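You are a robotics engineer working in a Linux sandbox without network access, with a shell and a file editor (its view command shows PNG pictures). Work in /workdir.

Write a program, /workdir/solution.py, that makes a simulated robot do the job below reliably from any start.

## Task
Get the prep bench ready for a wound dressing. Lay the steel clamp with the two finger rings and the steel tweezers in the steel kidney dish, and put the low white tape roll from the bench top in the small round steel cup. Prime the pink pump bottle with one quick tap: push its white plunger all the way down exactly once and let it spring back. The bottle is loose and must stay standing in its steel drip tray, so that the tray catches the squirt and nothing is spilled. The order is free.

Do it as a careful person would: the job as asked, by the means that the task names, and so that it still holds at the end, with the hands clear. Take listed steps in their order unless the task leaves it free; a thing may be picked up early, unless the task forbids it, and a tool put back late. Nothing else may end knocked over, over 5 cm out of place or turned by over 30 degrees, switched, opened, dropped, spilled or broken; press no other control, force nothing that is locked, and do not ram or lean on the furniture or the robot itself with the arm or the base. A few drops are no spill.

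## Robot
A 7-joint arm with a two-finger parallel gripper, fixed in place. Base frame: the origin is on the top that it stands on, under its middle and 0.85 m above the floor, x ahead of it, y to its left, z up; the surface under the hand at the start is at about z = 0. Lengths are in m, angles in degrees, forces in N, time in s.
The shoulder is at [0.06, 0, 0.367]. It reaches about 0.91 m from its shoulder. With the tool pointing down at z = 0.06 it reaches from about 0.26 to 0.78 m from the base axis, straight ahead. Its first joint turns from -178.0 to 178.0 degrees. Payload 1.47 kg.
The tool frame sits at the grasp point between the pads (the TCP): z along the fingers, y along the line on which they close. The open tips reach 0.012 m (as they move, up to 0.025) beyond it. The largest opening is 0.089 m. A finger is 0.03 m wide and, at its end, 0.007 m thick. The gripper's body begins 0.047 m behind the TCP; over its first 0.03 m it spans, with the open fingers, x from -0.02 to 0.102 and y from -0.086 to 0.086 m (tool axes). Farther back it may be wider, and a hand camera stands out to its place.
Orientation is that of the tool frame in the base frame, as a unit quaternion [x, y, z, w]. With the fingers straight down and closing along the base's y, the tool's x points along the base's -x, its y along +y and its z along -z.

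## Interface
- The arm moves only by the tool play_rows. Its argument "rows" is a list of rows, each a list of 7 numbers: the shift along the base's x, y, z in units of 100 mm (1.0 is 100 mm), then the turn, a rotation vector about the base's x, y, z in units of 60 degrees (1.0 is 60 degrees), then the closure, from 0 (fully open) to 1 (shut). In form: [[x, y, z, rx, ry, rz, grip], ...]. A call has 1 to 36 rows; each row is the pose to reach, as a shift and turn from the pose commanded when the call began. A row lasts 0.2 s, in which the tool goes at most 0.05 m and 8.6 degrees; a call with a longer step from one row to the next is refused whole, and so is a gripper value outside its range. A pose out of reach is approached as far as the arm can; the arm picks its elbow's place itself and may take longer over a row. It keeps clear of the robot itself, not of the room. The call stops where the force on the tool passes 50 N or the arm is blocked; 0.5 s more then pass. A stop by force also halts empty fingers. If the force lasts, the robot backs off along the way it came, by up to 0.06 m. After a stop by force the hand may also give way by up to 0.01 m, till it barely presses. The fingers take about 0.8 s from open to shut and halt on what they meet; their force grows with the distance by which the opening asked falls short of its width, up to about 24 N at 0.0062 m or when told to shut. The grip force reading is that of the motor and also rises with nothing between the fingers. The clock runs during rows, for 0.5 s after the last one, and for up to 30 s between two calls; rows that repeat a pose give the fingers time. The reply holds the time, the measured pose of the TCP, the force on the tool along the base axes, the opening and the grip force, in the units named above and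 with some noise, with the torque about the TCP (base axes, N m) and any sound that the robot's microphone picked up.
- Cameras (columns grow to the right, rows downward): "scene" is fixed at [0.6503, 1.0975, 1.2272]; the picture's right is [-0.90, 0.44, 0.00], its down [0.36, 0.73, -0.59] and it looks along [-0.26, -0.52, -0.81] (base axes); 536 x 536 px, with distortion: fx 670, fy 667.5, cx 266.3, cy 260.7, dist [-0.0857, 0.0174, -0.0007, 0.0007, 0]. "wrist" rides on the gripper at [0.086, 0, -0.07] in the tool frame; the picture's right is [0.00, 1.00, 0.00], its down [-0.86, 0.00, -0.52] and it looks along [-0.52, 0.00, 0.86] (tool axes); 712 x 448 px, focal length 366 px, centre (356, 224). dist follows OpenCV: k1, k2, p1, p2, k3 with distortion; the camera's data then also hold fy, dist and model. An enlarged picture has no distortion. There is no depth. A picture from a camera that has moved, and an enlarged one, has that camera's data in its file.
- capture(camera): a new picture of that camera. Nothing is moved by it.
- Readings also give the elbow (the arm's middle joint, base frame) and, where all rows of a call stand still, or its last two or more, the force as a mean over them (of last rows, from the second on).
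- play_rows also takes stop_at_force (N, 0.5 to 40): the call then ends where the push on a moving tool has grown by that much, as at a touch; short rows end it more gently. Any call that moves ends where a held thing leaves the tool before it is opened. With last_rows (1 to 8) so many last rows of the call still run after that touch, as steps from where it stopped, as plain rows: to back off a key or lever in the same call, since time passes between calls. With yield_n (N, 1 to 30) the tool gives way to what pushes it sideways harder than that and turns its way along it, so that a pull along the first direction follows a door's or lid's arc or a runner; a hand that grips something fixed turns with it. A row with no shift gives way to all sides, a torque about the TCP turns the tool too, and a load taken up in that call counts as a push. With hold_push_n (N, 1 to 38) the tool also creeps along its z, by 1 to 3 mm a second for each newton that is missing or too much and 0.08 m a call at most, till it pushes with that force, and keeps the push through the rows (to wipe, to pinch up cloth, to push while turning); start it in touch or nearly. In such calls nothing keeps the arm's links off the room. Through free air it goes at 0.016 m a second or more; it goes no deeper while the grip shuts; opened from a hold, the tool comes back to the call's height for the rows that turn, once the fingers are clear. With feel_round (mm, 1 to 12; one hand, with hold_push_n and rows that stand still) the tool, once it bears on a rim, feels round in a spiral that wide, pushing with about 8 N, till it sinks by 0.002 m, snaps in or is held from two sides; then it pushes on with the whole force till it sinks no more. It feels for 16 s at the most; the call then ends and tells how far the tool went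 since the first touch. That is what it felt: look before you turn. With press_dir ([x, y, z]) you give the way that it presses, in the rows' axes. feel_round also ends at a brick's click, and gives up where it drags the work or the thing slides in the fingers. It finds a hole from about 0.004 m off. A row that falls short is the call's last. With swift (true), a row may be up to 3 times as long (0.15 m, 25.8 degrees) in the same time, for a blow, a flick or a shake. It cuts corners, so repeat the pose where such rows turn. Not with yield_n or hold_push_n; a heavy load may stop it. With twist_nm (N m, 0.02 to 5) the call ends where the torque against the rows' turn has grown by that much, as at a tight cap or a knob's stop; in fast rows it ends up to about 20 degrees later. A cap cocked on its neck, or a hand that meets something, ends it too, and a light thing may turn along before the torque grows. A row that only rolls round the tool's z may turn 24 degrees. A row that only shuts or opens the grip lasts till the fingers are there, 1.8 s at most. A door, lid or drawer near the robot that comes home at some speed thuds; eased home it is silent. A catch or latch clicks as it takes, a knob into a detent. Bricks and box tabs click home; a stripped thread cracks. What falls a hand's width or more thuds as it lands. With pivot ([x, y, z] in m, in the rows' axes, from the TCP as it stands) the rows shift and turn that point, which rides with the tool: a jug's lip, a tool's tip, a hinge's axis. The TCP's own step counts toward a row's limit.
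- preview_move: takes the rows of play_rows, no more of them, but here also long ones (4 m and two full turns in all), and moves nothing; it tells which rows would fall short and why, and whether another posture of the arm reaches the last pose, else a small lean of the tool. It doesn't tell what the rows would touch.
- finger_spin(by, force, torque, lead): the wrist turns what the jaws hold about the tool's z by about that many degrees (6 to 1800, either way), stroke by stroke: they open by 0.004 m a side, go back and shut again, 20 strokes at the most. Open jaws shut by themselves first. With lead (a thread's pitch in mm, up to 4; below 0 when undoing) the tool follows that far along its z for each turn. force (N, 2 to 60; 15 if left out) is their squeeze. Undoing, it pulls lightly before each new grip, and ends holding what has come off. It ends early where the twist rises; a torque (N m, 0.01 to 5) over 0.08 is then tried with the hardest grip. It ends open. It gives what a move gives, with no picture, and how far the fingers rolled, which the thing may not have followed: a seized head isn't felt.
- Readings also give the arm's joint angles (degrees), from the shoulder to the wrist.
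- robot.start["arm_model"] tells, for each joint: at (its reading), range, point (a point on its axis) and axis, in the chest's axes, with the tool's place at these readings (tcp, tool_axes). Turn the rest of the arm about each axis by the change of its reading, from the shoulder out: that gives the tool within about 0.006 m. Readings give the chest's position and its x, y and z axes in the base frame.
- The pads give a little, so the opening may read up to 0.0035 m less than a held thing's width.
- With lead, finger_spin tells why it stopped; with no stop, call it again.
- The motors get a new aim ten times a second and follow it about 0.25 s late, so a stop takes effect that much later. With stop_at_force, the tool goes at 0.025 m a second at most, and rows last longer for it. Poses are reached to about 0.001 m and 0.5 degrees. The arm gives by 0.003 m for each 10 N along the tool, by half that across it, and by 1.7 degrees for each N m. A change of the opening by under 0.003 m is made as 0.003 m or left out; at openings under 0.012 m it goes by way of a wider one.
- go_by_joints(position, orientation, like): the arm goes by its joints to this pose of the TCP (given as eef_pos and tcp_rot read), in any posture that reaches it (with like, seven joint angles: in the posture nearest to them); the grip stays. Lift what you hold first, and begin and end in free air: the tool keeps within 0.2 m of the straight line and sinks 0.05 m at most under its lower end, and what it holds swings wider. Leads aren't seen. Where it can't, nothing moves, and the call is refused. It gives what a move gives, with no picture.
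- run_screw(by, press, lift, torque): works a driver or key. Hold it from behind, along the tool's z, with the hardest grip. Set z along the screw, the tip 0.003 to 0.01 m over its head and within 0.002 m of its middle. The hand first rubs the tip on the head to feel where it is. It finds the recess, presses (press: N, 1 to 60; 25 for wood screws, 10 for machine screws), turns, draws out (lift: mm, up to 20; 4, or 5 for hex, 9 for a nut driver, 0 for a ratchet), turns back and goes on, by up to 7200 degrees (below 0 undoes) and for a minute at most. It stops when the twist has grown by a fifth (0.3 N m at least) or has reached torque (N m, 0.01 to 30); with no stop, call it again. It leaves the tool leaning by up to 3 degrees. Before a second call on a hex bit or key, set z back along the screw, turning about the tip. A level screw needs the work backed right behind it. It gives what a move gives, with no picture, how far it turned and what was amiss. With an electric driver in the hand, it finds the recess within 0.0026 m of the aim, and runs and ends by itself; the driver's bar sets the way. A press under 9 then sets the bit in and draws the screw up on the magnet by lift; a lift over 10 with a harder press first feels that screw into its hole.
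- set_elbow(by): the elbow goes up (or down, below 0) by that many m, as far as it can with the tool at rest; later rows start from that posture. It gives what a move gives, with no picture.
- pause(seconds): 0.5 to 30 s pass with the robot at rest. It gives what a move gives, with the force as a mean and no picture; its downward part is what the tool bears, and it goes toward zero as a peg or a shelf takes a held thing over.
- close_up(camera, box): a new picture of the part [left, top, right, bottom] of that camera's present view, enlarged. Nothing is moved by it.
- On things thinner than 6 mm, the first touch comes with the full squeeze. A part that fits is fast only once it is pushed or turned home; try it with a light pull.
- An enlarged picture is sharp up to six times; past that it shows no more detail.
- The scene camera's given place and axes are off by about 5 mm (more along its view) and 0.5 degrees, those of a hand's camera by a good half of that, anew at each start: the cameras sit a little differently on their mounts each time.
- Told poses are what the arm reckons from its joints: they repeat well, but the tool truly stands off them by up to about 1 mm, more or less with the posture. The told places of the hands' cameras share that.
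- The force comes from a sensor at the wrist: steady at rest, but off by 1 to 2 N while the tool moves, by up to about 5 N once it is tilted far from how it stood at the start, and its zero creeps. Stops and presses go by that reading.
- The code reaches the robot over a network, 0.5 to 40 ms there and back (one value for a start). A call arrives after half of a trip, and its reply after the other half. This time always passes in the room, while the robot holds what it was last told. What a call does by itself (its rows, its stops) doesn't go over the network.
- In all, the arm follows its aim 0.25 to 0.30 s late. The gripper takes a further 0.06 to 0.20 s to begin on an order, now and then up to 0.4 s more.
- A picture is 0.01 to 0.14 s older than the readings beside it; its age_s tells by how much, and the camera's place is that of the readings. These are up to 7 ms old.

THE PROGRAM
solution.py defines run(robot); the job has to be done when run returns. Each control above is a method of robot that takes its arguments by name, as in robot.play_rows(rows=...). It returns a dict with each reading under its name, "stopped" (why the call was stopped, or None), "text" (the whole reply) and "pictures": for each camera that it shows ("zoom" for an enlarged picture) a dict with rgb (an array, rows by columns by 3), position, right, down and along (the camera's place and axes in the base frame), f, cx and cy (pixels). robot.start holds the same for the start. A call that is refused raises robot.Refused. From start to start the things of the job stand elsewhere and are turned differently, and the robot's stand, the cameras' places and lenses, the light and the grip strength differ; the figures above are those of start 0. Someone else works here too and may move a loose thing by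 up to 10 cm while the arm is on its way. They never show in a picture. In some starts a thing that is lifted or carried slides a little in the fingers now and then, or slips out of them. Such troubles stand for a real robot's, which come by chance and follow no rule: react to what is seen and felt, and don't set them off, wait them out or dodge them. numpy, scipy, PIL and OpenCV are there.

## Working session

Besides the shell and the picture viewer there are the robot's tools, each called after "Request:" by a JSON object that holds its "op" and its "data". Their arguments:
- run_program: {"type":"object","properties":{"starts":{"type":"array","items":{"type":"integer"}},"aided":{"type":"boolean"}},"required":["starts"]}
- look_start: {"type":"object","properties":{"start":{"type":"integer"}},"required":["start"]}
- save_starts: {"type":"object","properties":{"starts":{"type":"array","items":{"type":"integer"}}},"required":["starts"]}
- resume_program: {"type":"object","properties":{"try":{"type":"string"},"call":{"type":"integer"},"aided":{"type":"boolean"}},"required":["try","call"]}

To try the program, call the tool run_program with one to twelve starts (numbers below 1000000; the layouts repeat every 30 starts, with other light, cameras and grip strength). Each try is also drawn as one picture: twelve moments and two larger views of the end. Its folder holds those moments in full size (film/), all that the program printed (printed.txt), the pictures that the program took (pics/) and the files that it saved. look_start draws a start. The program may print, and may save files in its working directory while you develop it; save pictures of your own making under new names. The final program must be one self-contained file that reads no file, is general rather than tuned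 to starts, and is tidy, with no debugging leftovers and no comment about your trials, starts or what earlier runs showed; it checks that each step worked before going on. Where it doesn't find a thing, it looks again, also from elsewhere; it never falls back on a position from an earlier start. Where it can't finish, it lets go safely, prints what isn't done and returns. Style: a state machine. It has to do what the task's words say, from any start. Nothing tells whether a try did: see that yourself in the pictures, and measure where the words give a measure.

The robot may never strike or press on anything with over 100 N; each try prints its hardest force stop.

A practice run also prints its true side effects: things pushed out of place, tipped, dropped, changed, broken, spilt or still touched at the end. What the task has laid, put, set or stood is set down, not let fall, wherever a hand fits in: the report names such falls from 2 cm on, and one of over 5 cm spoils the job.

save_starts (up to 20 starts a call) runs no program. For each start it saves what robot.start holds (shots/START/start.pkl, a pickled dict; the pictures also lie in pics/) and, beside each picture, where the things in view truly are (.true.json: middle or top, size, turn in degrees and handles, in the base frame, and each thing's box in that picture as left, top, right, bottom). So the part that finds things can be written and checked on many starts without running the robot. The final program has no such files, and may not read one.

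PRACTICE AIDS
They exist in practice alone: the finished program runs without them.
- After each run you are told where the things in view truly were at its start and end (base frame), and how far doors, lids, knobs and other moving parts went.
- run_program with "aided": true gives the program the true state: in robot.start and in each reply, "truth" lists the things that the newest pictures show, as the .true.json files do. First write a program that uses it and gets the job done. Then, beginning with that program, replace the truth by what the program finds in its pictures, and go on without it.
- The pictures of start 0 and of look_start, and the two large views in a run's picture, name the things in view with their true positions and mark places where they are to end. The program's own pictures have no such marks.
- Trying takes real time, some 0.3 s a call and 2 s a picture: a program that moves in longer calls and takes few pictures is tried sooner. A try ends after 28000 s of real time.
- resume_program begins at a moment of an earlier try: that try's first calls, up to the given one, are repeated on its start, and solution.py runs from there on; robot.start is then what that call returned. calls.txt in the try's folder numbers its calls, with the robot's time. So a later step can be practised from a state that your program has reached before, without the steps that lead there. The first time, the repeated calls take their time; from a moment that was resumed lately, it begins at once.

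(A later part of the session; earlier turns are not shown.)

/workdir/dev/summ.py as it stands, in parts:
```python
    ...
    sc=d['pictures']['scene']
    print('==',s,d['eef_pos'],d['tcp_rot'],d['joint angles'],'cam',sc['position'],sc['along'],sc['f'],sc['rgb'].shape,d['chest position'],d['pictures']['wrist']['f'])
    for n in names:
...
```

View /workdir/runs/002_start0/film.png

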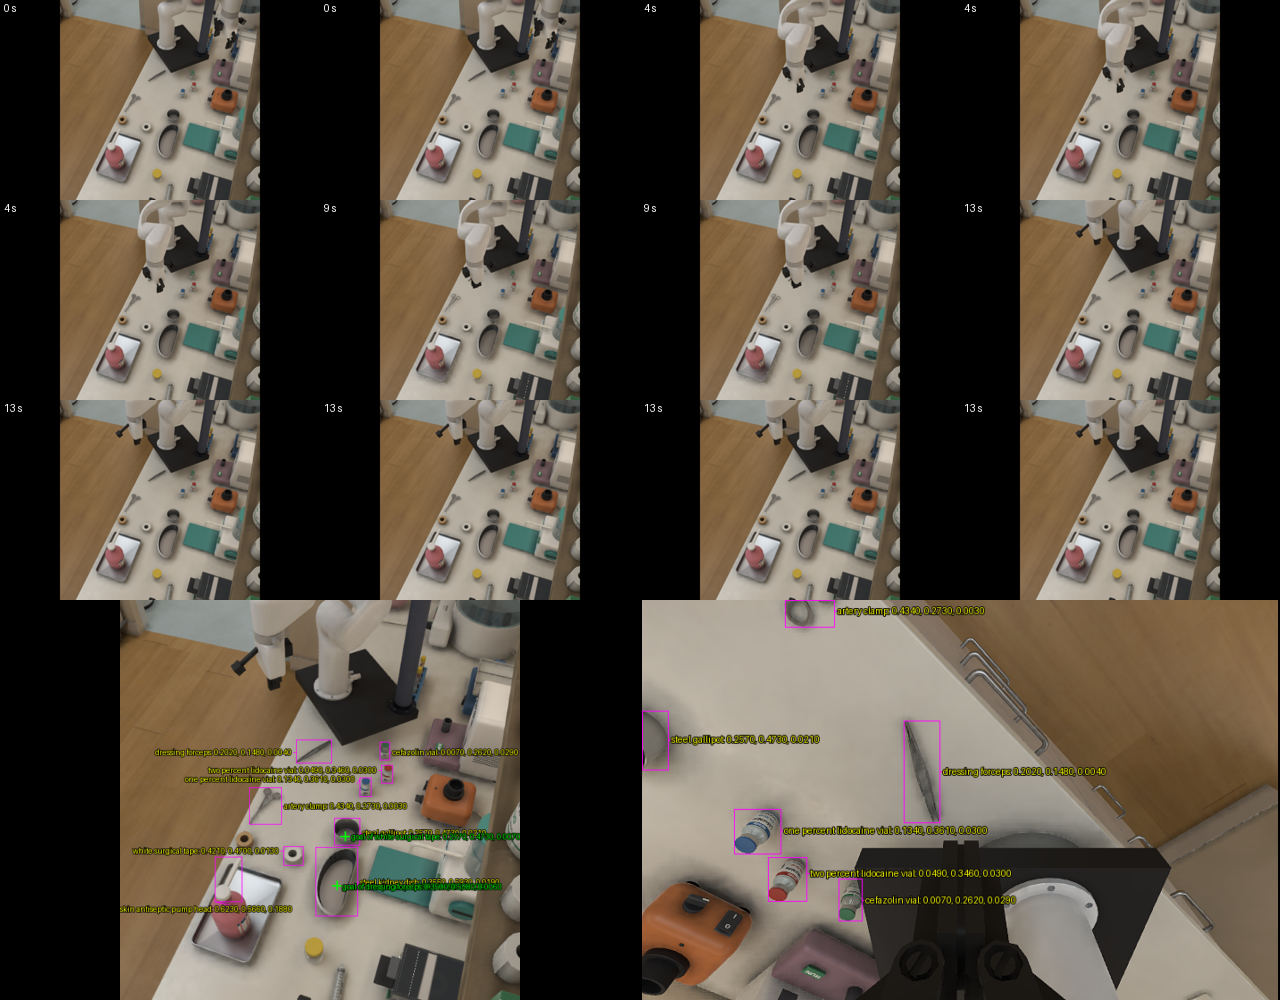

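```bash
cd /workdir; cat > dev/mont.py <<'E'
import cv2,numpy as np,sys
def mont(files,out,cols=3,size=None,label=True):
    ims=[cv2.imread(f) if isinstance(f,str) else f for f in files]
    if size: ims=[cv2.resize(i,(size,int(i.shape[0]*size/i.shape[1])),interpolation=cv2.INTER_AREA) for i in ims]
    H=max(i.shape[0] for i in ims);W=max(i.shape[1] for i in ims)
    o=[]
    for f,i in zip(files,ims):
        if i.ndim==2: i=cv2.cvtColor(i,cv2.COLOR_GRAY2BGR)
        c=np.zeros((H,W,3),np.uint8);c[:i.shape[0],:i.shape[1]]=i
        if label and isinstance(f,str): cv2.putText(c,'/'.join(f.split('/')[-3::2]),(4,14),0,0.45,(0,255,255),1)
        o.append(c)
    while len(o)%cols:o.append(o[0]*0)
    cv2.imwrite(out,np.vstack([np.hstack(o[k:k+cols]) for k in range(0,len(o),cols)]))
if __name__=='__main__':
    mont(sys.argv[4:],sys.argv[1],int(sys.argv[2]),int(sys.argv[3]) or None)
E
python3 dev/mont.py dev/a.png 3 0 runs/002_start0/pics/00*zoom.png; python3 dev/mont.py dev/b.png 2 0 runs/002_start0/pics/0{11,16,18,23}_wrist.png
```

```text
(no output)
```

View /workdir/dev/a.png

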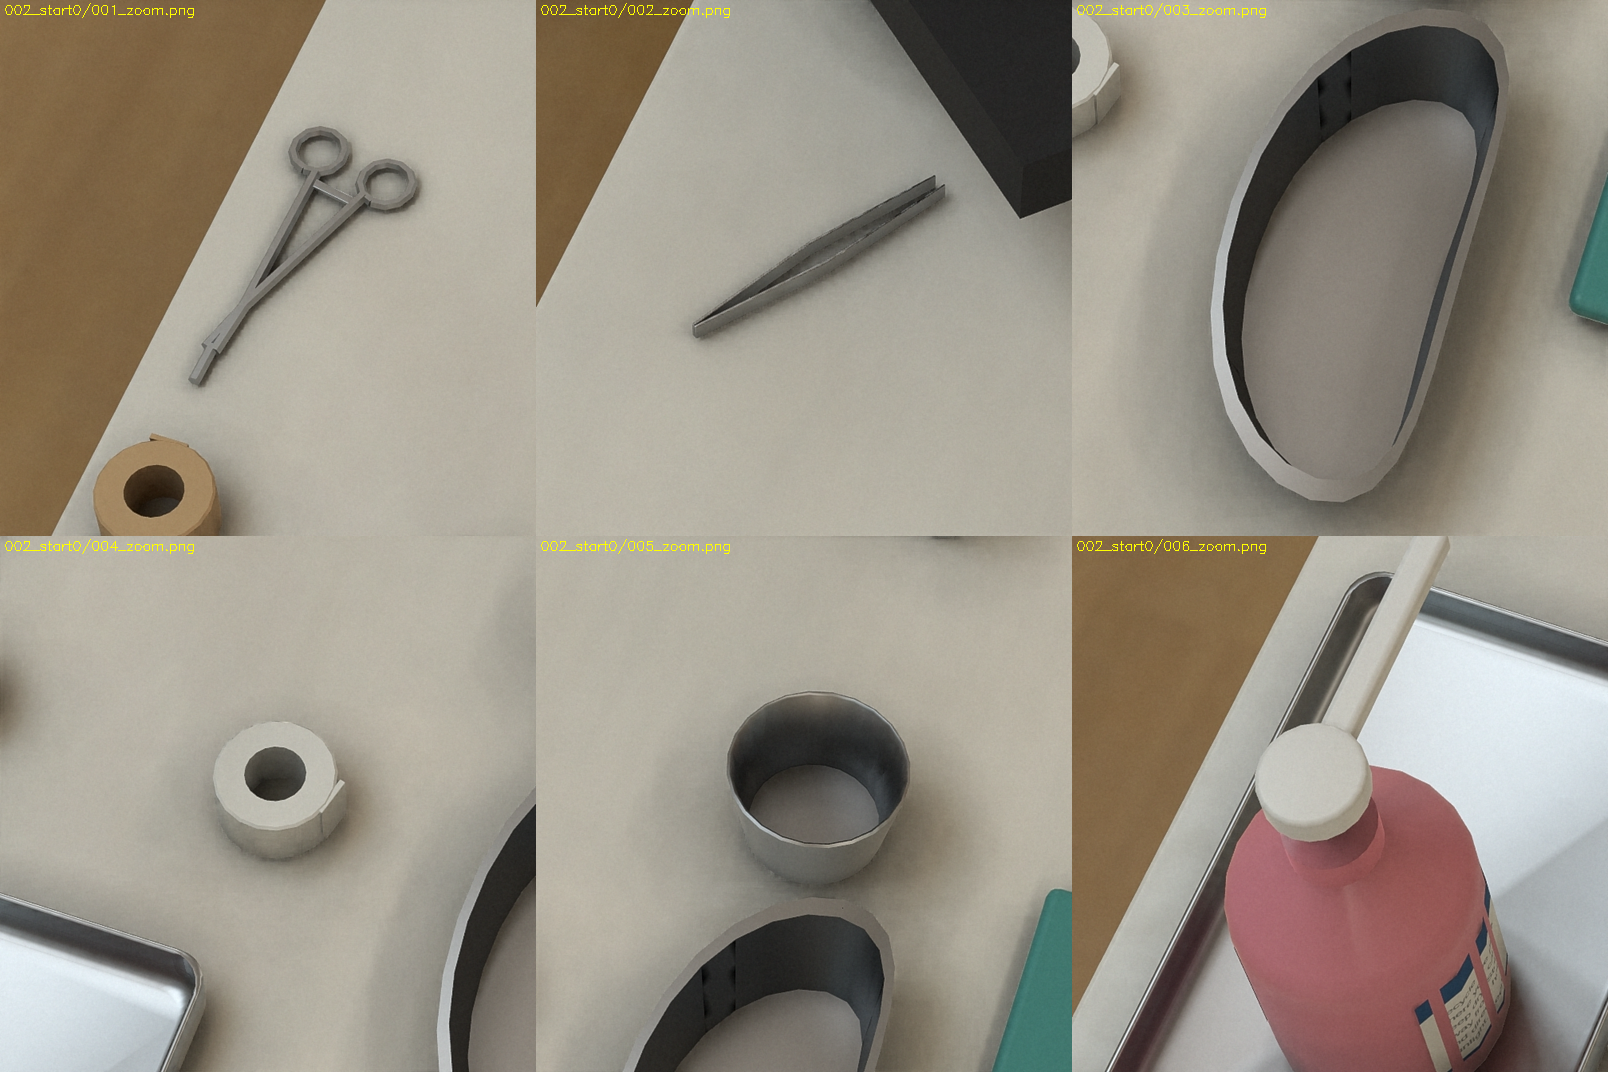

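View /workdir/dev/b.png

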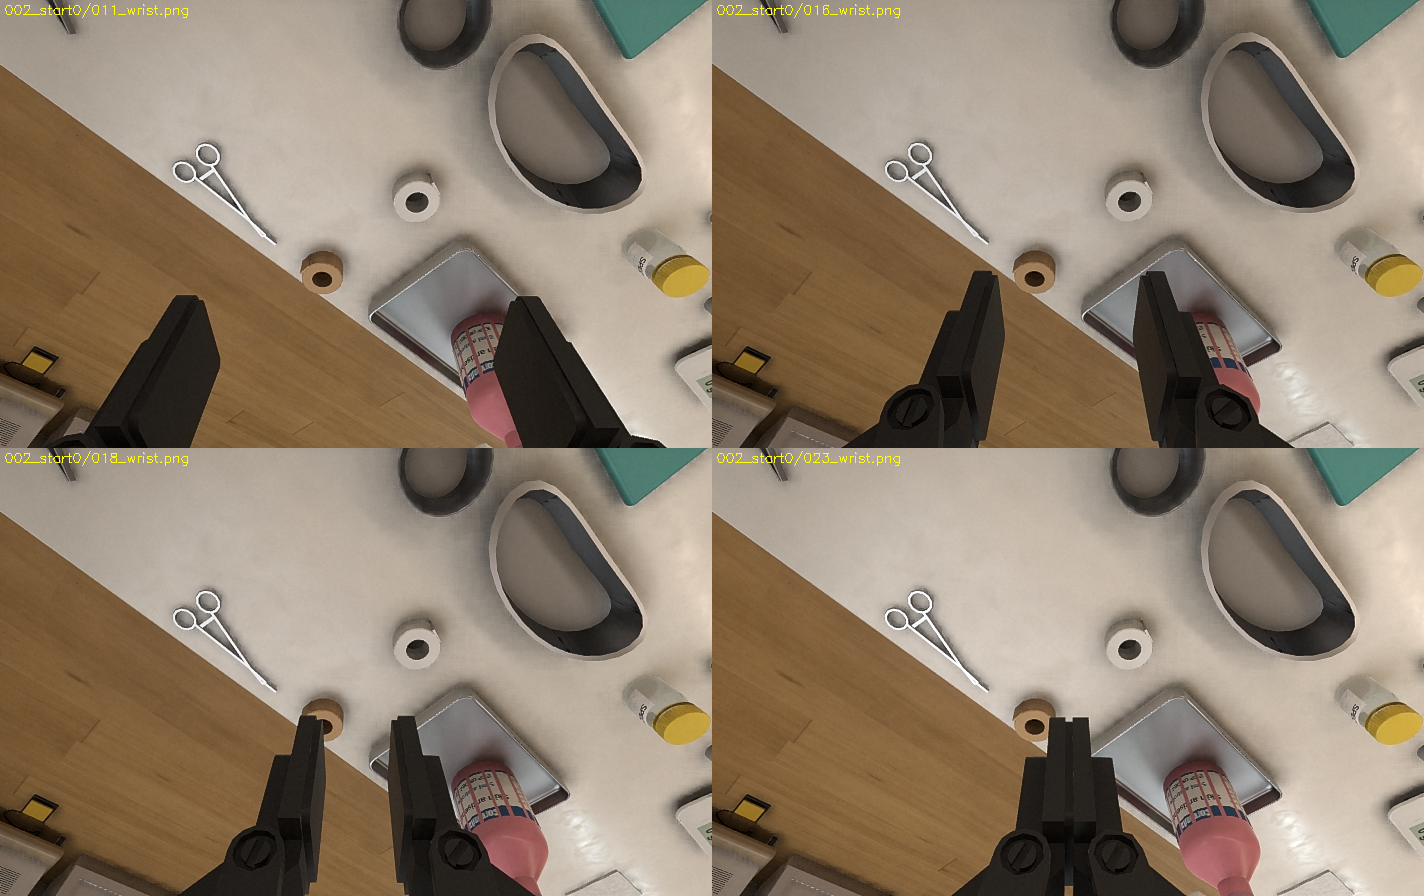

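```bash
cd /workdir; cat > dev/lib.py <<'E'
import numpy as np, json, cv2, pickle
from scipy.spatial.transform import Rotation as Rot
DOWN=Rot.from_quat([0,1,0,0]).as_matrix()
def Rz(a): return Rot.from_euler('z',a,degrees=True).as_matrix()
def Ry(a): return Rot.from_euler('y',a,degrees=True).as_matrix()
def Rx(a): return Rot.from_euler('x',a,degrees=True).as_matrix()
def tool(yaw,pitch=0,roll=0):
    "yaw: heading of -x tool (camera looks that way); pitch>0: fingers point back towards the camera side"
    return Rz(yaw)@Ry(pitch)@Rx(roll)@DOWN
CAM=np.array([0.086,0,-0.07]); ALONG=np.array([-0.5167,0,0.8562])
class Arm:
    def __init__(s,robot): s.r=robot; s.s=robot.start; s.g=1-robot.start['gripper_width']/0.089; s.g=min(1,max(0,s.g))
    @property
    def p(s): return np.array(s.s['eef_pos'])
    @property
    def R(s): return Rot.from_quat(s.s['tcp_rot']).as_matrix()
    def rows(s,p,R,step=0.04,g=None):
        if g is not None: s.g=g
        d=np.array(p)-s.p; rv=Rot.from_matrix(R@s.R.T).as_rotvec(degrees=True) if R is not None else np.zeros(3)
        n=int(max(1,np.ceil(np.linalg.norm(d)/step),np.ceil(np.linalg.norm(rv)/8)))
        return [[*map(float,d*10*k/n),*map(float,rv/60*k/n),s.g] for k in range(1,n+1)]
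    def go(s,p,R=None,step=0.04,g=None,**kw):
        s.s=s.r.play_rows(rows=s.rows(p,R,step,g),**kw)
        if s.s['stopped']: print('stopped',s.s['stopped'])
        return s.s
    def grip(s,g):
        s.g=g; s.s=s.r.play_rows(rows=[[0,0,0,0,0,0,g]]); return s.s
    def look(s,t,dist,yaw,pitch):
        R=tool(yaw,pitch); p=np.array(t)-R@(ALONG*dist+CAM)
        s.go(p,R)
        if np.linalg.norm(s.p-p)>0.004: print('short',s.p-p)
    def zoom(s,k,c=(356,224)):
        return s.r.close_up(camera='wrist',box=[int(c[0]-356/k),int(c[1]-224/k),int(c[0]+356/k),int(c[1]+224/k)])
    def show(s,tag=''):
        print(tag,{k:v for k,v in s.s.items() if k not in('text','truth','pictures','chest position','chest axes','elbow',"joints allow a turn about the tool's z of",'arm_model','tcp_rot')})
def proj(c,p):
    d=np.array(p,float)-c['position']; z=d@c['along']; x=d@c['right']/z; y=d@c['down']/z
    if 'dist' in c:
        k1,k2,p1,p2,k3=c['dist']; r2=x*x+y*y; k=1+k1*r2+k2*r2**2+k3*r2**3
        x,y=x*k+2*p1*x*y+p2*(r2+2*x*x),y*k+p1*(r2+2*y*y)+2*p2*x*y
    return np.stack([c['cx']+c['f']*x,c['cy']+c.get('fy',c['f'])*y],-1)
def ray(c,uv):
    uv=np.array(uv,float).reshape(-1,1,2)
    K=np.array([[c['f'],0,c['cx']],[0,c.get('fy',c['f']),c['cy']],[0,0,1]])
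    n=cv2.undistortPoints(uv,K,np.array(c.get('dist',np.zeros(5)),float)).reshape(-1,2)
    return n[:,:1]*c['right']+n[:,1:]*c['down']+c['along']
def back(c,uv,z):
    d=ray(c,uv); return c['position']+d*((z-c['position'][2])/d[:,2:])
def tri(obs):
    A=np.zeros((3,3));b=np.zeros(3)
    for c,uv in obs:
        d=ray(c,uv)[0];d/=np.linalg.norm(d);M=np.eye(3)-np.outer(d,d);A+=M;b+=M@c['position']
    return np.linalg.solve(A,b)
def load(f):
    c=json.load(open(f[:-4]+'.json')); c={k:(np.array(v) if isinstance(v,list) else v) for k,v in c.items()}
    c['rgb']=cv2.imread(f)[...,::-1].copy(); return c
def ortho(c,ctr,yaw,z,res,w,h):
    u,v=np.meshgrid((np.arange(w)-w/2)*res,-(np.arange(h)-h/2)*res)
    P=np.stack([u,v,u*0],-1)@Rz(yaw).T+[ctr[0],ctr[1],z]
    m=proj(c,P).astype(np.float32)-0.5
    return cv2.remap(c['rgb'],m[...,0],m[...,1],cv2.INTER_LINEAR)[...,::-1].copy()
def grid(im,res,step=0.01):
    h,w=im.shape[:2]; o=im.copy()
    for k in range(-60,61):
        x=int(round(w/2+k*step/res)); y=int(round(h/2-k*step/res))
        cv2.line(o,(x,0),(x,h),(0,255,255) if k else (0,0,255),1); cv2.line(o,(0,y),(w,y),(0,255,255) if k else (0,0,255),1)
    o=cv2.addWeighted(o,0.3,im,0.7,0)
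    for k in range(-60,61):
        x=int(round(w/2+k*step/res)); y=int(round(h/2-k*step/res))
        cv2.putText(o,str(round(k*step*1000)),(x+1,10),0,0.35,(255,0,0),1);cv2.putText(o,str(round(k*step*1000)),(0,y-1),0,0.35,(255,0,0),1)
    return o
E
cat > solution.py <<'E'
import sys; sys.path.insert(0,'/workdir/dev')
from lib import *
def run(robot):
    a=Arm(robot)
    T={t['name']:t for t in robot.start['truth']}
    sc=robot.start['pictures']['scene']
    a.go([0.3,0.35,0.3],tool(45))
    a.go([0.3,0.35,0.25],tool(135))
    a.go([0.3,0.35,0.25],tool(200)); a.show()
    for n,k in (('dressing forceps',2),('artery clamp',2),('white surgical tape',4),('steel gallipot',3),('steel kidney dish',1.3)):
        c=T[n]['centre']
        a.look(c,0.27,225 if 'dish' not in n else 140,31); a.zoom(k)
        a.look(c,0.27,225 if 'dish' not in n else 140,5 if 'dish' in n or 'forceps' in n else 60); a.zoom(k)
    # hand seen from the scene camera
    hd=np.degrees(np.arctan2(sc['along'][1],sc['along'][0]))
    P=np.array([0.33,0.36,0.16])
    for yaw,g in ((hd+360,0),(hd+360,0.5),(hd+360,0.95),(hd+270,0.95),(hd+180,0.95)):
        a.go(P,Rz(hd)@Ry(45)@Rz(-hd)@tool(yaw),g=g); a.grip(g); print(a.s['eef_pos'],a.s['tcp_rot'],a.s['gripper_width'])
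        u,v=proj(sc,P-a.R[:,2]*0.07)
        robot.close_up(camera='scene',box=[int(u-75),int(v-75),int(u+75),int(v+75)])
    # finger reach against the bench
    for g in (0,0.25,0.45,0.6,0.75,0.9):
        a.go([0.32,0.33,0.035],tool(135),g=g); a.grip(g)
        a.go([0.32,0.33,0.005],None,step=0.001,stop_at_force=3); a.show(g)
    print(a.s['text'])
    a.go([0.32,0.33,0.3],tool(135))
    c=T['skin antiseptic pump head']['handles'][0]
    a.go([0.4,0.4,0.33],tool(225,60))
    a.look(c,0.22,225,65); a.zoom(2); robot.capture(camera='wrist'); a.show()
    a.look(c,0.25,225,95); a.zoom(2); robot.capture(camera='wrist'); a.show()
E
```

```text
(no output)
```

Request:
{"op": "run_program", "data": {"starts": [0], "aided": true}}

```text
start 0: the program crashed; ended at 29 s after 41 calls; force stops 0; side effects: none; picture: runs/003_start0/film.png
truly, at the start (base frame, m): artery clamp middle [0.434, 0.273, 0.003], turned 34.0 degrees; steel kidney dish middle [0.355, 0.593, 0.019], turned 47.0 degrees; dressing forceps middle [0.202, 0.148, 0.004], turned -168.0 degrees; white surgical tape middle [0.421, 0.47, 0.013], turned -149.0 degrees; steel gallipot middle [0.257, 0.473, 0.021], turned 128.0 degrees; skin antiseptic pump head middle [0.623, 0.566, 0.188], slid to -0.0 (shut 0.0, open 0.018); electrode box middle [-0.11, 0.612, 0.585], turned 44.0 degrees; chlorhexidine bottle middle [-0.018, 0.691, 0.595], turned 42.0 degrees; vortex mixer switch middle [-0.022, 0.444, 0.046], turned to -7.0 degrees (shut -7.0, open 7.0); vortex speed dial middle [0.019, 0.479, 0.046], turned to 0.0 degrees (shut 0.0, open 200.0); blood count analyser middle [-0.237, 0.378, 0.125], turned 45.0 degrees; analyser run key middle [-0.138, 0.343, 0.055], slid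 to -0.0 (shut 0.0, open 0.004); vortex mixer middle [-0.053, 0.52, 0.062], turned 45.0 degrees; saline tank lid middle [0.058, 0.782, 0.323], turned to -0.0 degrees (shut 0.0, open 105.0); two percent lidocaine vial middle [0.049, 0.346, 0.03], turned 35.0 degrees; hand rub bottle middle [0.05, 0.779, 0.61], turned 56.0 degrees
truly, at the end (base frame, m): artery clamp middle [0.434, 0.273, 0.003], turned 34.0 degrees; steel kidney dish middle [0.355, 0.593, 0.019], turned 47.0 degrees; dressing forceps middle [0.202, 0.148, 0.004], turned -168.0 degrees; white surgical tape middle [0.421, 0.47, 0.013], turned -149.0 degrees; steel gallipot middle [0.257, 0.473, 0.021], turned 128.0 degrees; skin antiseptic pump head middle [0.623, 0.566, 0.188], slid to -0.0 (shut 0.0, open 0.018); one percent lidocaine vial middle [0.134, 0.361, 0.03], turned 55.0 degrees; beige surgical tape middle [0.523, 0.368, 0.013], turned -45.0 degrees; two percent lidocaine vial middle [0.049, 0.346, 0.03], turned 35.0 degrees; cefazolin vial middle [0.007, 0.262, 0.029], turned 45.0 degrees; vortex speed dial middle [0.019, 0.479, 0.046], turned to 0.0 degrees (shut 0.0, open 200.0); vortex mixer switch middle [-0.022, 0.444, 0.046], turned to -7.0 degrees (shut -7.0, open 7.0); steel instrument tray middle [0.615, 0.559, 0.012], turned 45.0 degrees; skin antiseptic pump middle [0.636, 0.58, 0.082], turned -45.0 degrees; vortex mixer middle [-0.053, 0.52, 0.062], turned 45.0 degrees; specimen pot cap middle [0.488, 0.742, 0.063], turned 45.0 degrees
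truly, parts that move: skin antiseptic pump head slides from 0 (shut) to 18 (open) mm: -0 at the start, -0 to -0 on the way, -0 at the end; vortex mixer switch turns from -7 (shut) to 7 (open) degrees: -7 at the start, -7 to -7 on the way, -7 at the end; vortex speed dial turns from 0 (shut) to 200 (open) degrees: 0 at the start, 0 to 0 on the way, 0 at the end; analyser run key slides from 0 (shut) to 4 (open) mm: -0 at the start, -0 to -0 on the way, -0 at the end; saline tank lid turns from 0 (shut) to 105 (open) degrees: -0 at the start, -0 to -0 on the way, -0 at the end; dosing pump start key slides from 0 (shut) to 4 (open) mm: -0 at the start, -0 to -0 on the way, -0 at the end
 {'stopped': None, 'time': 7.9, 'eef_pos': [0.3008, 0.3485, 0.2648], 'ft_force': [-0.1, 0.0, 0.0], 'torque': [-0.01, -0.02, 0.0], 'gripper_width': 0.0889, 'grip_force': 0.1, 'joint angles': [172.0, -109.8, -55.8, 124.5, -88.6, 129.2, -175.5], 'out of reach, approached as far as the arm can': 'row 1 (row 1: joint 7 at its end (1 is at the shoulder); short by 0.001 m and 8.0 degrees)'}
short [0.12506519 0.22676519 0.09508775]
short [0.0710403 0.1727403 0.0955757]
short [-0.10693481  0.10176519  0.09608775]
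short [-0.05341977  0.15528023  0.13487285]
short [-0.09393481 -0.09523481  0.08608775]
short [-0.04041977 -0.04171977  0.12487285]
short [ 0.07006519 -0.09823481  0.07808775]
short [ 0.12118023 -0.04351977  0.11587285]
short [-0.0288456  -0.26677608  0.07808775]
short [-0.08737348 -0.21766535  0.0785757 ]
[0.2977, 0.3501, 0.2628] [0.802, -0.597, 0.008, 0.0] 0.0889
[0.2977, 0.3503, 0.2628] [0.802, -0.597, 0.007, 0.004] 0.0446
[0.2977, 0.3503, 0.2628] [0.802, -0.597, 0.007, 0.004] 0.004
[0.2977, 0.3503, 0.2628] [0.802, -0.597, 0.007, 0.004] 0.004
[0.3299, 0.36, 0.1601] [-0.485, 0.787, 0.2, 0.326] 0.004
Traceback (most recent call last):
  File "solution.py", line 24, in run
    a.go([0.32,0.33,0.005],None,step=0.001,stop_at_force=3); a.show(g)
    ~~~~^^^^^^^^^^^^^^^^^^^^^^^^^^^^^^^^^^^^^^^^^^^^^^^^^^^
  File "/workdir/dev/lib.py", line 23, in go
    s.s=s.r.play_rows(rows=s.rows(p,R,step,g),**kw)
        ~~~~~~~~~~~~~^^^^^^^^^^^^^^^^^^^^^^^^^^^^^^
Refused: the rows must be a list of 1 to 36 entries
```

```bash
cd /workdir; python3 - <<'E'
import re
s=open('dev/lib.py').read()
a=s.index("    def rows(s"); b=s.index("    def grip(s")
s=s[:a]+'''    def go(s,p,R=None,step=0.04,g=None,**kw):
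        if g is not None: s.g=g
        if R is None: R=s.R
        p=np.array(p,float); p0=s.p
        def dec(p,R):
            h=np.degrees(np.arctan2(p[1],p[0]-0.06)); z=R[:,2]
            ax=np.cross([0,0,-1],z); n=np.linalg.norm(ax); t=ax/max(n,1e-9)*np.arctan2(n,-z[2])
            x=Rot.from_rotvec(-t).apply(R[:,0]); y=np.degrees(np.arctan2(x[1],x[0]))
            return t,h+(y-h+180)%360-180
        t0,y0=dec(p0,s.R);t1,y1=dec(p,R)
        n=int(max(1,np.ceil(np.linalg.norm(p-p0)/step),np.ceil((abs(y1-y0)+np.degrees(np.linalg.norm(t1-t0)))/8)))
        P=[(p0+(p-p0)*k/n,Rot.from_rotvec(t0+(t1-t0)*k/n).as_matrix()@tool(y0+(y1-y0)*k/n+180)) for k in range(1,n+1)]
        for i in range(0,n,36):
            rows=[[*map(float,(q-s.p)*10),*map(float,Rot.from_matrix(Q@s.R.T).as_rotvec(degrees=True)/60),s.g] for q,Q in P[i:i+36]]
            s.s=s.r.play_rows(rows=rows,**kw)
            if s.s['stopped']: print('stopped',s.s['stopped']); break
        return s.s
'''+s[b:]
open('dev/lib.py','w').write(s)
s=open('solution.py').read()
s=s.replace("    a.go([0.3,0.35,0.3],tool(45))\n    a.go([0.3,0.35,0.25],tool(135))\n","").replace("step=0.001","step=0.002")
open('solution.py','w').write(s)
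E
```

```text
(no output)
```

Request:
{"op": "run_program", "data": {"starts": [0], "aided": true}}

```text
start 0: the program ran to its end; ended at 73 s after 62 calls; force stops 0; side effects: none; picture: runs/004_start0/film.png
truly, at the start (base frame, m): artery clamp middle [0.434, 0.273, 0.003], turned 34.0 degrees; steel kidney dish middle [0.355, 0.593, 0.019], turned 47.0 degrees; dressing forceps middle [0.202, 0.148, 0.004], turned -168.0 degrees; white surgical tape middle [0.421, 0.47, 0.013], turned -149.0 degrees; steel gallipot middle [0.257, 0.473, 0.021], turned 128.0 degrees; skin antiseptic pump head middle [0.623, 0.566, 0.188], slid to -0.0 (shut 0.0, open 0.018); electrode box middle [-0.11, 0.612, 0.585], turned 44.0 degrees; chlorhexidine bottle middle [-0.018, 0.691, 0.595], turned 42.0 degrees; vortex mixer switch middle [-0.022, 0.444, 0.046], turned to -7.0 degrees (shut -7.0, open 7.0); vortex speed dial middle [0.019, 0.479, 0.046], turned to 0.0 degrees (shut 0.0, open 200.0); blood count analyser middle [-0.237, 0.378, 0.125], turned 45.0 degrees; analyser run key middle [-0.138, 0.343, 0.055], slid to -0.0 (shut 0.0, open 0.004); vortex mixer middle [-0.053, 0.52, 0.062], turned 45.0 degrees; saline tank lid middle [0.058, 0.782, 0.323], turned to -0.0 degrees (shut 0.0, open 105.0); two percent lidocaine vial middle [0.049, 0.346, 0.03], turned 35.0 degrees; hand rub bottle middle [0.05, 0.779, 0.61], turned 56.0 degrees
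truly, at the end (base frame, m): steel kidney dish middle [0.355, 0.593, 0.019], turned 47.0 degrees; dressing forceps middle [0.202, 0.148, 0.004], turned -168.0 degrees; white surgical tape middle [0.421, 0.47, 0.013], turned -149.0 degrees; steel gallipot middle [0.257, 0.473, 0.021], turned 128.0 degrees; skin antiseptic pump head middle [0.623, 0.566, 0.188], slid to -0.0 (shut 0.0, open 0.018); skin antiseptic pump middle [0.636, 0.58, 0.082], turned -45.0 degrees; steel instrument tray middle [0.615, 0.559, 0.012], turned 45.0 degrees; beige surgical tape middle [0.523, 0.368, 0.013], turned -45.0 degrees; specimen pot cap middle [0.488, 0.742, 0.063], turned 45.0 degrees; specimen pot middle [0.488, 0.742, 0.033], turned 45.0 degrees; dermatoscope button middle [0.593, 0.864, 0.1], slid to -0.0 (shut 0.0, open 0.004); dermatoscope middle [0.58, 0.877, 0.089], turned 45.0 degrees; used syringe middle [0.474, 0.842, 0.011], turned 52.0 degrees
truly, parts that move: skin antiseptic pump head slides from 0 (shut) to 18 (open) mm: -0 at the start, -0 to -0 on the way, -0 at the end; vortex mixer switch turns from -7 (shut) to 7 (open) degrees: -7 at the start, -7 to -7 on the way, -7 at the end; vortex speed dial turns from 0 (shut) to 200 (open) degrees: 0 at the start, 0 to 0 on the way, 0 at the end; analyser run key slides from 0 (shut) to 4 (open) mm: -0 at the start, -0 to -0 on the way, -0 at the end; saline tank lid turns from 0 (shut) to 105 (open) degrees: -0 at the start, -0 to -0 on the way, -0 at the end; dosing pump start key slides from 0 (shut) to 4 (open) mm: -0 at the start, -0 to -0 on the way, -0 at the end; dosing pump volume dial turns from 0 (shut) to 240 (open) degrees: 0 at the start, 0 to 0 on the way, 0 at the end; dermatoscope button slides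 from 0 (shut) to 4 (open) mm: -0 at the start, -0 to -0 on the way, -0 at the end

0.75 {'stopped': "stopped in row 7: the force on the tool changed by as much as was asked; the commanded pose now lies on the row's line, as far along as the tool got", 'time': 59.4, 'eef_pos': [0.3201, 0.3297, 0.0253], 'ft_force': [-0.3, 0.0, 0.5], 'torque': [-0.01, -0.02, 0.01], 'gripper_width': 0.022, 'grip_force': 0.1, 'joint angles': [151.7, -96.6, -102.7, 129.8, -103.3, 84.7, 148.0], 'stopped in row 7': "the force on the tool changed by as much as was asked; the commanded pose now lies on the row's line, as far along as the tool got"}
stopped stopped in row 7: the force on the tool changed by as much as was asked; the commanded pose now lies on the row's line, as far along as the tool got
0.9 {'stopped': "stopped in row 7: the force on the tool changed by as much as was asked; the commanded pose now lies on the row's line, as far along as the tool got", 'time': 63.4, 'eef_pos': [0.3198, 0.3305, 0.025], 'ft_force': [-0.4, 0.2, 0.4], 'torque': [-0.03, -0.04, 0.0], 'gripper_width': 0.0079, 'grip_force': 0.0, 'joint angles': [151.9, -96.4, -102.8, 129.7, -103.1, 84.4, 148.1], 'stopped in row 7': "the force on the tool changed by as much as was asked; the commanded pose now lies on the row's line, as far along as the tool got"}
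time: 63.4
eef_pos: [0.3198, 0.3305, 0.025]
tcp_rot: [0.924, -0.383, 0.0, 0.0]
ft_force: [-0.4, 0.2, 0.4]
torque: [-0.03, -0.04, 0.0]
gripper_width: 0.0079
grip_force: 0.0
joint angles: [151.9, -96.4, -102.8, 129.7, -103.1, 84.4, 148.1]
elbow: [0.3398, -0.0912, 0.3232]
joints allow a turn about the tool's z of: [30.0, -320.0]
chest position: [0.0002, -0.0, 0.3671]
chest axes: [[1.0, 0.0, 0.0], [0.0, 1.0, 0.0], [0.0, 0.0, 1.0]]
stopped in row 7: the force on the tool changed by as much as was asked; the commanded pose now lies on the row's line, as far along as the tool got
 {'stopped': None, 'time': 71.6, 'eef_pos': [0.5686, 0.5129, 0.2729], 'ft_force': [-0.5, -0.1, 0.3], 'torque': [-0.01, 0.01, -0.02], 'gripper_width': 0.0079, 'grip_force': 0.0, 'joint angles': [161.6, -95.0, -89.6, 105.4, -148.4, 48.4, 62.8]}
short [0.01993194 0.01983194 0.02554408]
 {'stopped': None, 'time': 72.8, 'eef_pos': [0.5518, 0.4957, 0.254], 'ft_force': [-0.2, -0.2, 0.5], 'torque': [-0.04, 0.05, -0.01], 'gripper_width': 0.0079, 'grip_force': 0.1, 'joint angles': [157.6, -88.3, -99.8, 111.1, -175.3, 42.7, 92.1], 'out of reach, approached as far as the arm can': 'row 2 (row 2: joint 5 at its end (1 is at the shoulder); short by 0.004 m and 2.0 degrees)'}
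```

```bash
cd /workdir; sed 's/: the force on the tool changed[^"]*//g' runs/004_start0/printed.txt | cut -c1-420 | head -40; ls runs/004_start0/pics | grep png | tr '\n' ' '; python3 dev/mont.py dev/a.png 4 420 runs/004_start0/pics/*zoom.png
```

```text
 {'stopped': None, 'time': 4.6, 'eef_pos': [0.3004, 0.3497, 0.2494], 'ft_force': [-0.3, 0.4, 0.0], 'torque': [-0.06, -0.05, 0.0], 'gripper_width': 0.0889, 'grip_force': 0.0, 'joint angles': [56.5, -2.6, -1.0, 133.5, 0.0, 49.3, 35.4]}
short [0.04126519 0.07576519 0.02728775]
short [-0.1052456  -0.15967608 -0.02691225]
short [-0.15467348 -0.10586535 -0.0249243 ]
[0.33, 0.3599, 0.1595] [0.785, 0.486, 0.327, -0.202] 0.0889
[0.3305, 0.3598, 0.16] [0.785, 0.488, 0.324, -0.202] 0.0446
[0.3295, 0.3602, 0.16] [0.785, 0.488, 0.324, -0.202] 0.004
[0.3307, 0.3605, 0.1602] [0.9, -0.211, 0.087, -0.371] 0.004
[0.3306, 0.3592, 0.1604] [0.713, -0.587, -0.089, -0.372] 0.004
stopped stopped in row 13
0 {'stopped': "stopped in row 13", 'time': 42.3, 'eef_pos': [0.3197, 0.3296, 0.0122], 'ft_force': [-0.4, 0.0, 0.8], 'torque': [-0.01, -0.05, 0.0], 'gripper_width': 0.0889, 'grip_force': 0.0, 'joint angles': [151.5, -99.0, -103.8, 129.2, -105.7, 85.2, 147.6], 'stopped in row 13': "the force on the tool changed by as much as was asked; the commanded pose now lies on the row's line, as far along as the tool got"}
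stopped stopped in row 10
0.25 {'stopped': "stopped in row 10", 'time': 47.0, 'eef_pos': [0.3205, 0.3304, 0.0194], 'ft_force': [0.1, 0.2, 0.7], 'torque': [-0.03, 0.01, -0.01], 'gripper_width': 0.067, 'grip_force': 0.0, 'joint angles': [151.8, -98.1, -103.0, 129.4, -104.5, 85.2, 147.7], 'stopped in row 10': "the force on the tool changed by as much as was asked; the commanded pose now lies on the row's line, as far along as the tool got"}
stopped stopped in row 9
0.45 {'stopped': "stopped in row 9", 'time': 51.2, 'eef_pos': [0.3199, 0.3295, 0.0229], 'ft_force': [0.2, 0.3, 0.8], 'torque': [-0.03, 0.03, 0.0], 'gripper_width': 0.049, 'grip_force': 0.0, 'joint angles': [151.6, -97.4, -102.7, 129.8, -103.9, 85.1, 147.9], 'stopped in row 9': "the force on the tool changed by as much as was asked; the commanded pose now lies on the row's line, as far along as the tool got"}
stopped stopped in row 8
0.6 {'stopped': "stopped in row 8", 'time': 55.4, 'eef_pos': [0.3201, 0.3301, 0.0245], 'ft_force': [-0.2, 0.2, 0.4], 'torque': [-0.01, -0.02, -0.01], 'gripper_width': 0.036, 'grip_force': 0.0, 'joint angles': [151.8, -97.0, -102.6, 129.7, -103.5, 84.9, 147.9], 'stopped in row 8': "the force on the tool changed by as much as was asked; the commanded pose now lies on the row's line, as far along as the tool got"}
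stopped stopped in row 7
0.75 {'stopped': "stopped in row 7", 'time': 59.4, 'eef_pos': [0.3201, 0.3297, 0.0253], 'ft_force': [-0.3, 0.0, 0.5], 'torque': [-0.01, -0.02, 0.01], 'gripper_width': 0.022, 'grip_force': 0.1, 'joint angles': [151.7, -96.6, -102.7, 129.8, -103.3, 84.7, 148.0], 'stopped in row 7': "the force on the tool changed by as much as was asked; the commanded pose now lies on the row's line, as far along as the tool got"}
stopped stopped in row 7
0.9 {'stopped': "stopped in row 7", 'time': 63.4, 'eef_pos': [0.3198, 0.3305, 0.025], 'ft_force': [-0.4, 0.2, 0.4], 'torque': [-0.03, -0.04, 0.0], 'gripper_width': 0.0079, 'grip_force': 0.0, 'joint angles': [151.9, -96.4, -102.8, 129.7, -103.1, 84.4, 148.1], 'stopped in row 7': "the force on the tool changed by as much as was asked; the commanded pose now lies on the row's line, as far along as the tool got"}
time: 63.4
eef_pos: [0.3198, 0.3305, 0.025]
tcp_rot: [0.924, -0.383, 0.0, 0.0]
ft_force: [-0.4, 0.2, 0.4]
torque: [-0.03, -0.04, 0.0]
gripper_width: 0.0079
grip_force: 0.0
joint angles: [151.9, -96.4, -102.8, 129.7, -103.1, 84.4, 148.1]
elbow: [0.3398, -0.0912, 0.3232]
joints allow a turn about the tool's z of: [30.0, -320.0]
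chest position: [0.0002, -0.0, 0.3671]
chest axes: [[1.0, 0.0, 0.0], [0.0, 1.0, 0.0], [0.0, 0.0, 1.0]]
stopped in row 7
 {'stopped': None, 'time': 71.6, 'eef_pos': [0.5686, 0.5129, 0.2729], 'ft_force': [-0.5, -0.1, 0.3], 'torque': [-0.01, 0.01, -0.02], 'gripper_width': 0.0079, 'grip_force': 0.0, 'joint angles': [161.6, -95.0, -89.6, 105.4, -148.4, 48.4, 62.8]}
short [0.01993194 0.01983194 0.02554408]
 {'stopped': None, 'time': 72.8, 'eef_pos': [0.5518, 0.4957, 0.254], 'ft_force': [-0.2, -0.2, 0.5], 'torque': [-0.04, 0.05, -0.01], 'gripper_width': 0.0079, 'grip_force': 0.1, 'joint angles': [157.6, -88.3, -99.8, 111.1, -175.3, 42.7, 92.1], 'out of reach, approached as far as the arm can': 'row 2 (row 2: joint 5 at its end (1 is at the shoulder); short by 0.004 m and 2.0 degrees)'}
000_scene.png 000_wrist.png 004_zoom.png 006_zoom.png 008_zoom.png 010_zoom.png 013_zoom.png 015_zoom.png 017_zoom.png 019_zoom.png 022_zoom.png 024_zoom.png 027_zoom.png 031_zoom.png 034_zoom.png 038_zoom.png 041_zoom.png 069_zoom.png 070_wrist.png 072_zoom.png 073_wrist.png 
```

View /workdir/dev/a.png

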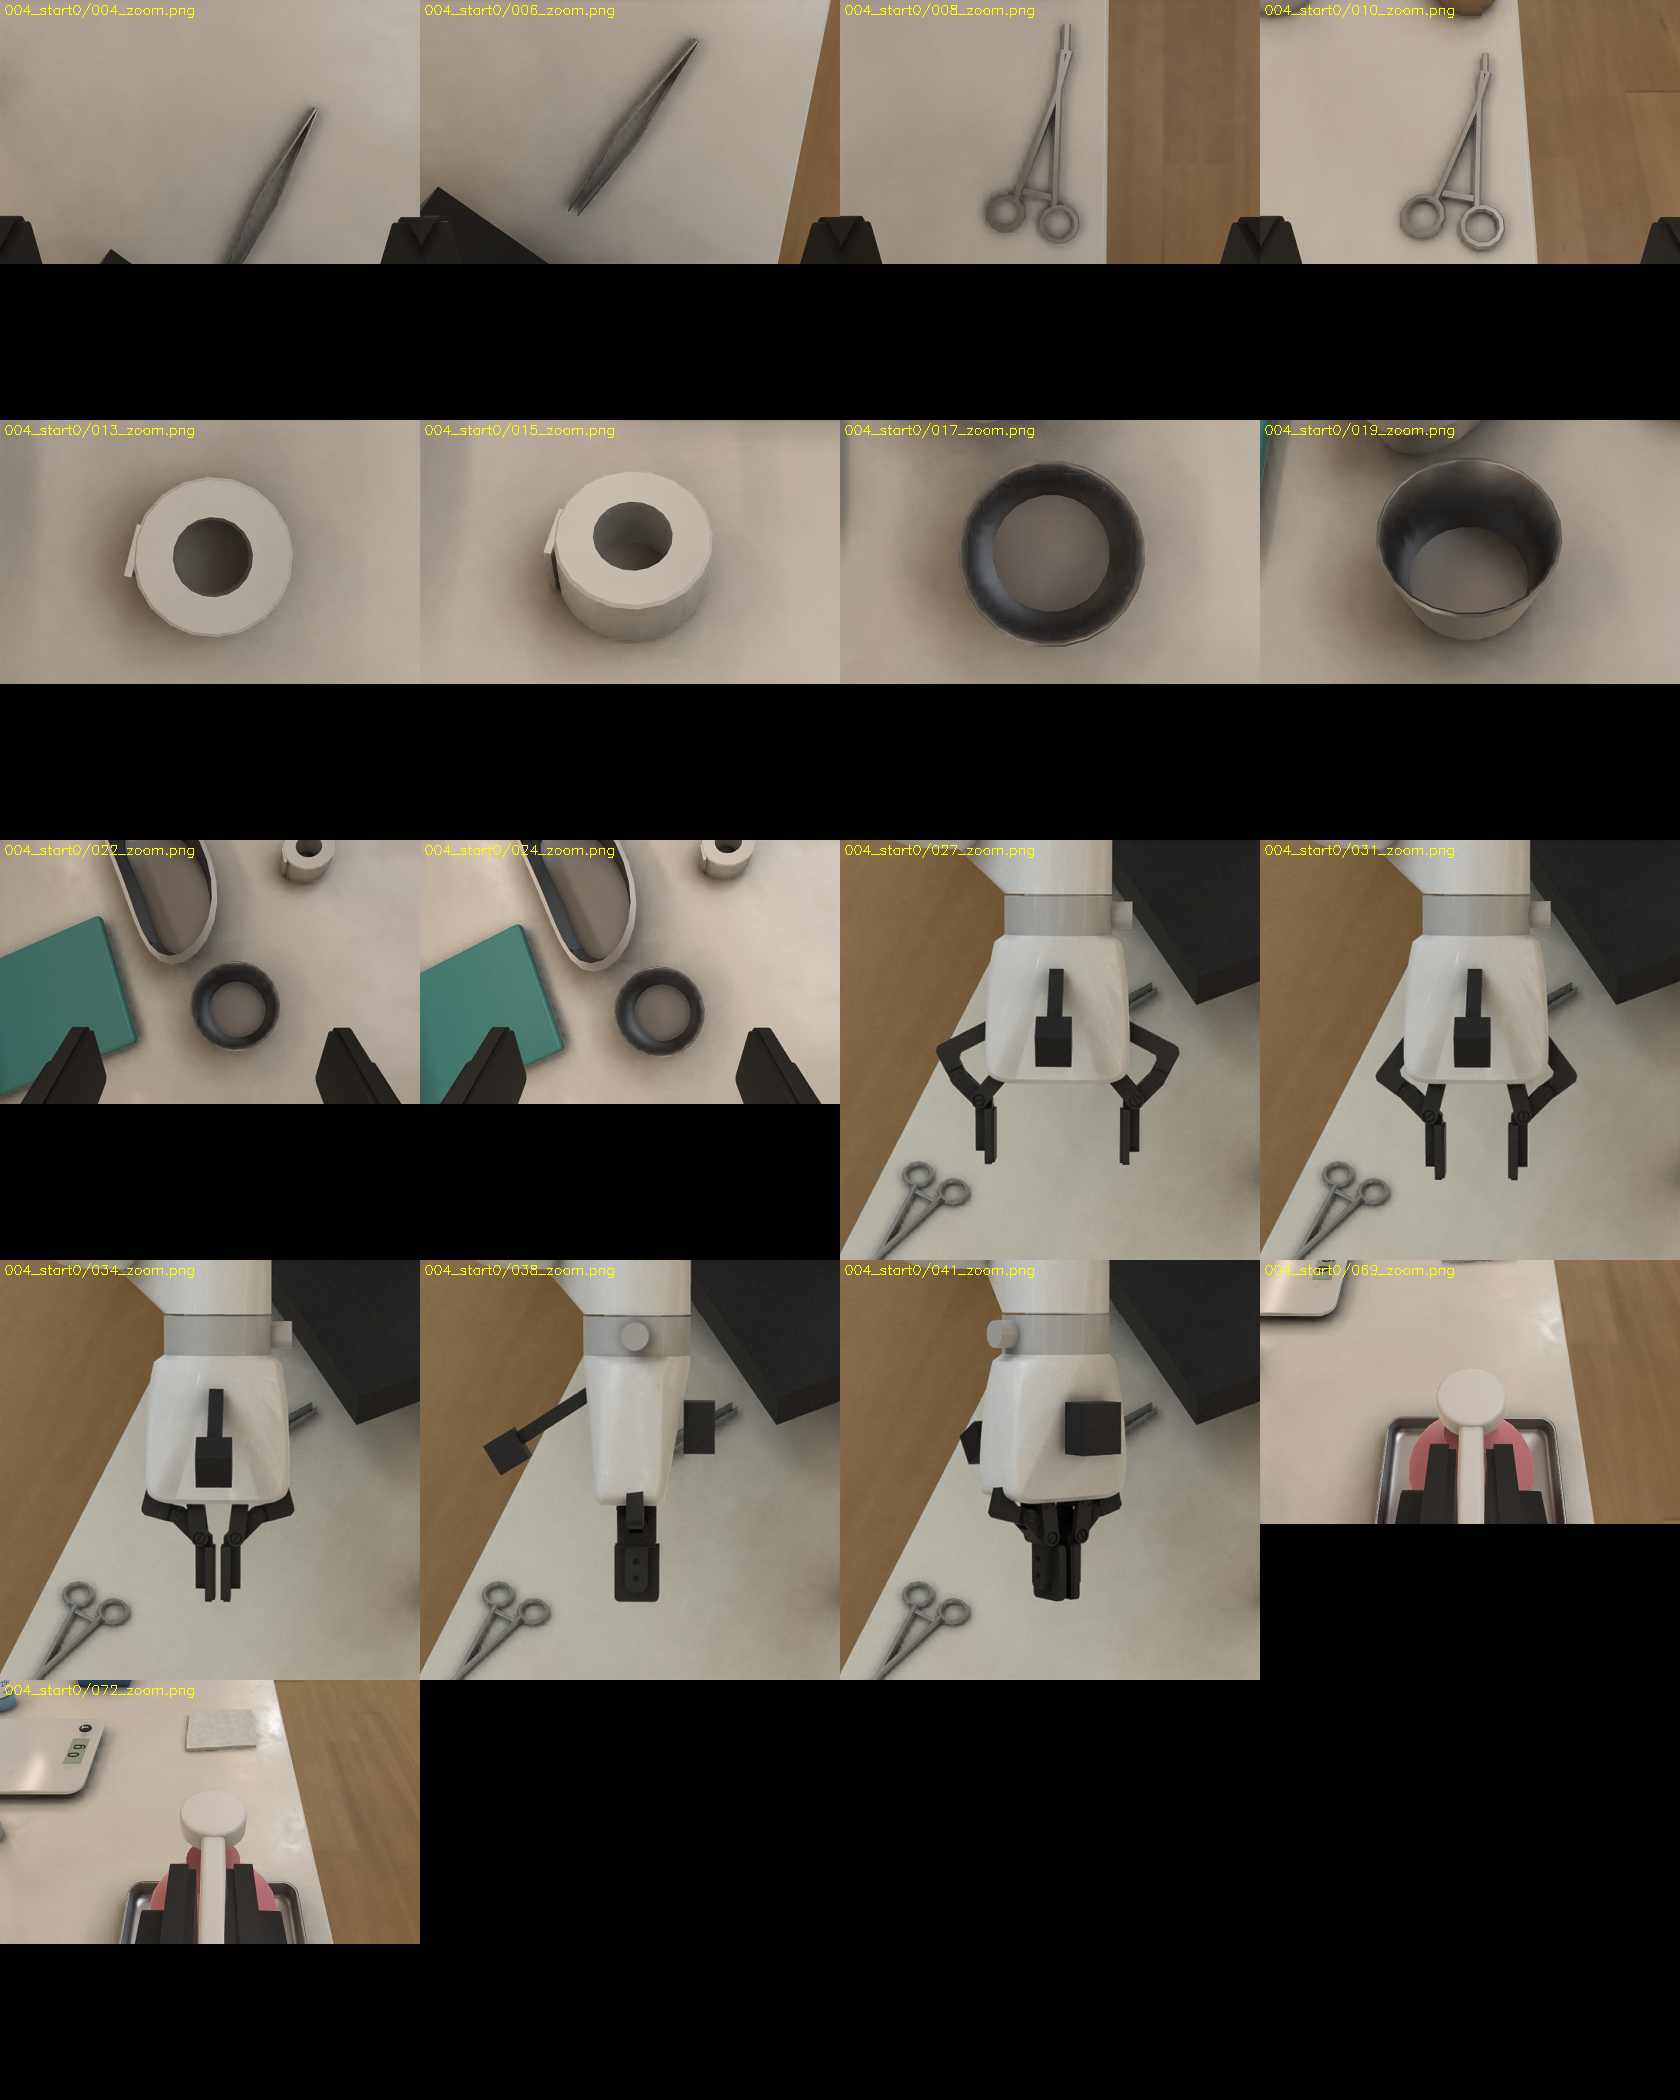

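```bash
cd /workdir; cat > dev/t1.py <<'E'
import sys; sys.path.insert(0,'/workdir/dev')
from lib import *
D='runs/004_start0/pics/'
res=0.0002
a=grid(ortho(load(D+'008_zoom.png'),[0.434,0.273],34,0.004,res,800,380),res)
b=grid(ortho(load(D+'006_zoom.png'),[0.202,0.148],-168,0.006,res,800,190),res)
b2=grid(ortho(load('runs/002_start0/pics/002_zoom.png'),[0.202,0.148],-168,0.006,res,800,190),res)
c=grid(ortho(load(D+'013_zoom.png'),[0.421,0.47],-149,0.025,res,400,400),res)
c2=grid(ortho(load(D+'015_zoom.png'),[0.421,0.47],-149,0.025,res,400,400),res)
d=grid(ortho(load(D+'017_zoom.png'),[0.257,0.473],128,0.043,res,400,400),res)
d2=grid(ortho(load(D+'019_zoom.png'),[0.257,0.473],128,0.003,res,400,400),res)
res=0.0003
e=grid(ortho(load('runs/002_start0/pics/011_wrist.png'),[0.355,0.593],47,0.038,res,800,380),res)
e2=grid(ortho(load('runs/002_start0/pics/003_zoom.png'),[0.355,0.593],47,0.003,res,800,380),res)
cv2.imwrite('dev/a.png',np.vstack([np.hstack([a,np.vstack([b,b2])]),np.hstack([c,c2,d,d2]),np.hstack([e,e2])]))
# hand
def hand(f,p,q,ax):
    c=load(D+f); R=Rot.from_quat(q).as_matrix(); res=0.0005;w,h=460,620
    u,v=np.meshgrid((np.arange(w)-w/2)*res,-(np.arange(h)-h/2)*res)
    P=np.array(p)+u[...,None]*R[:,ax]-(v[...,None]+0.1)*R[:,2]
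    m=proj(c,P).astype(np.float32)-0.5
    return grid(cv2.remap(c['rgb'],m[...,0],m[...,1],1)[...,::-1].copy(),res,0.02)
cv2.imwrite('dev/b.png',np.hstack([hand('031_zoom.png',[0.3305, 0.3598, 0.16],[0.785, 0.488, 0.324, -0.202],1),hand('034_zoom.png',[0.3295, 0.3602, 0.16],[0.785, 0.488, 0.324, -0.202],1),hand('038_zoom.png',[0.3307, 0.3605, 0.1602],[0.9, -0.211, 0.087, -0.371],0)]))
E
python3 dev/t1.py
```

```text
(no output)
```

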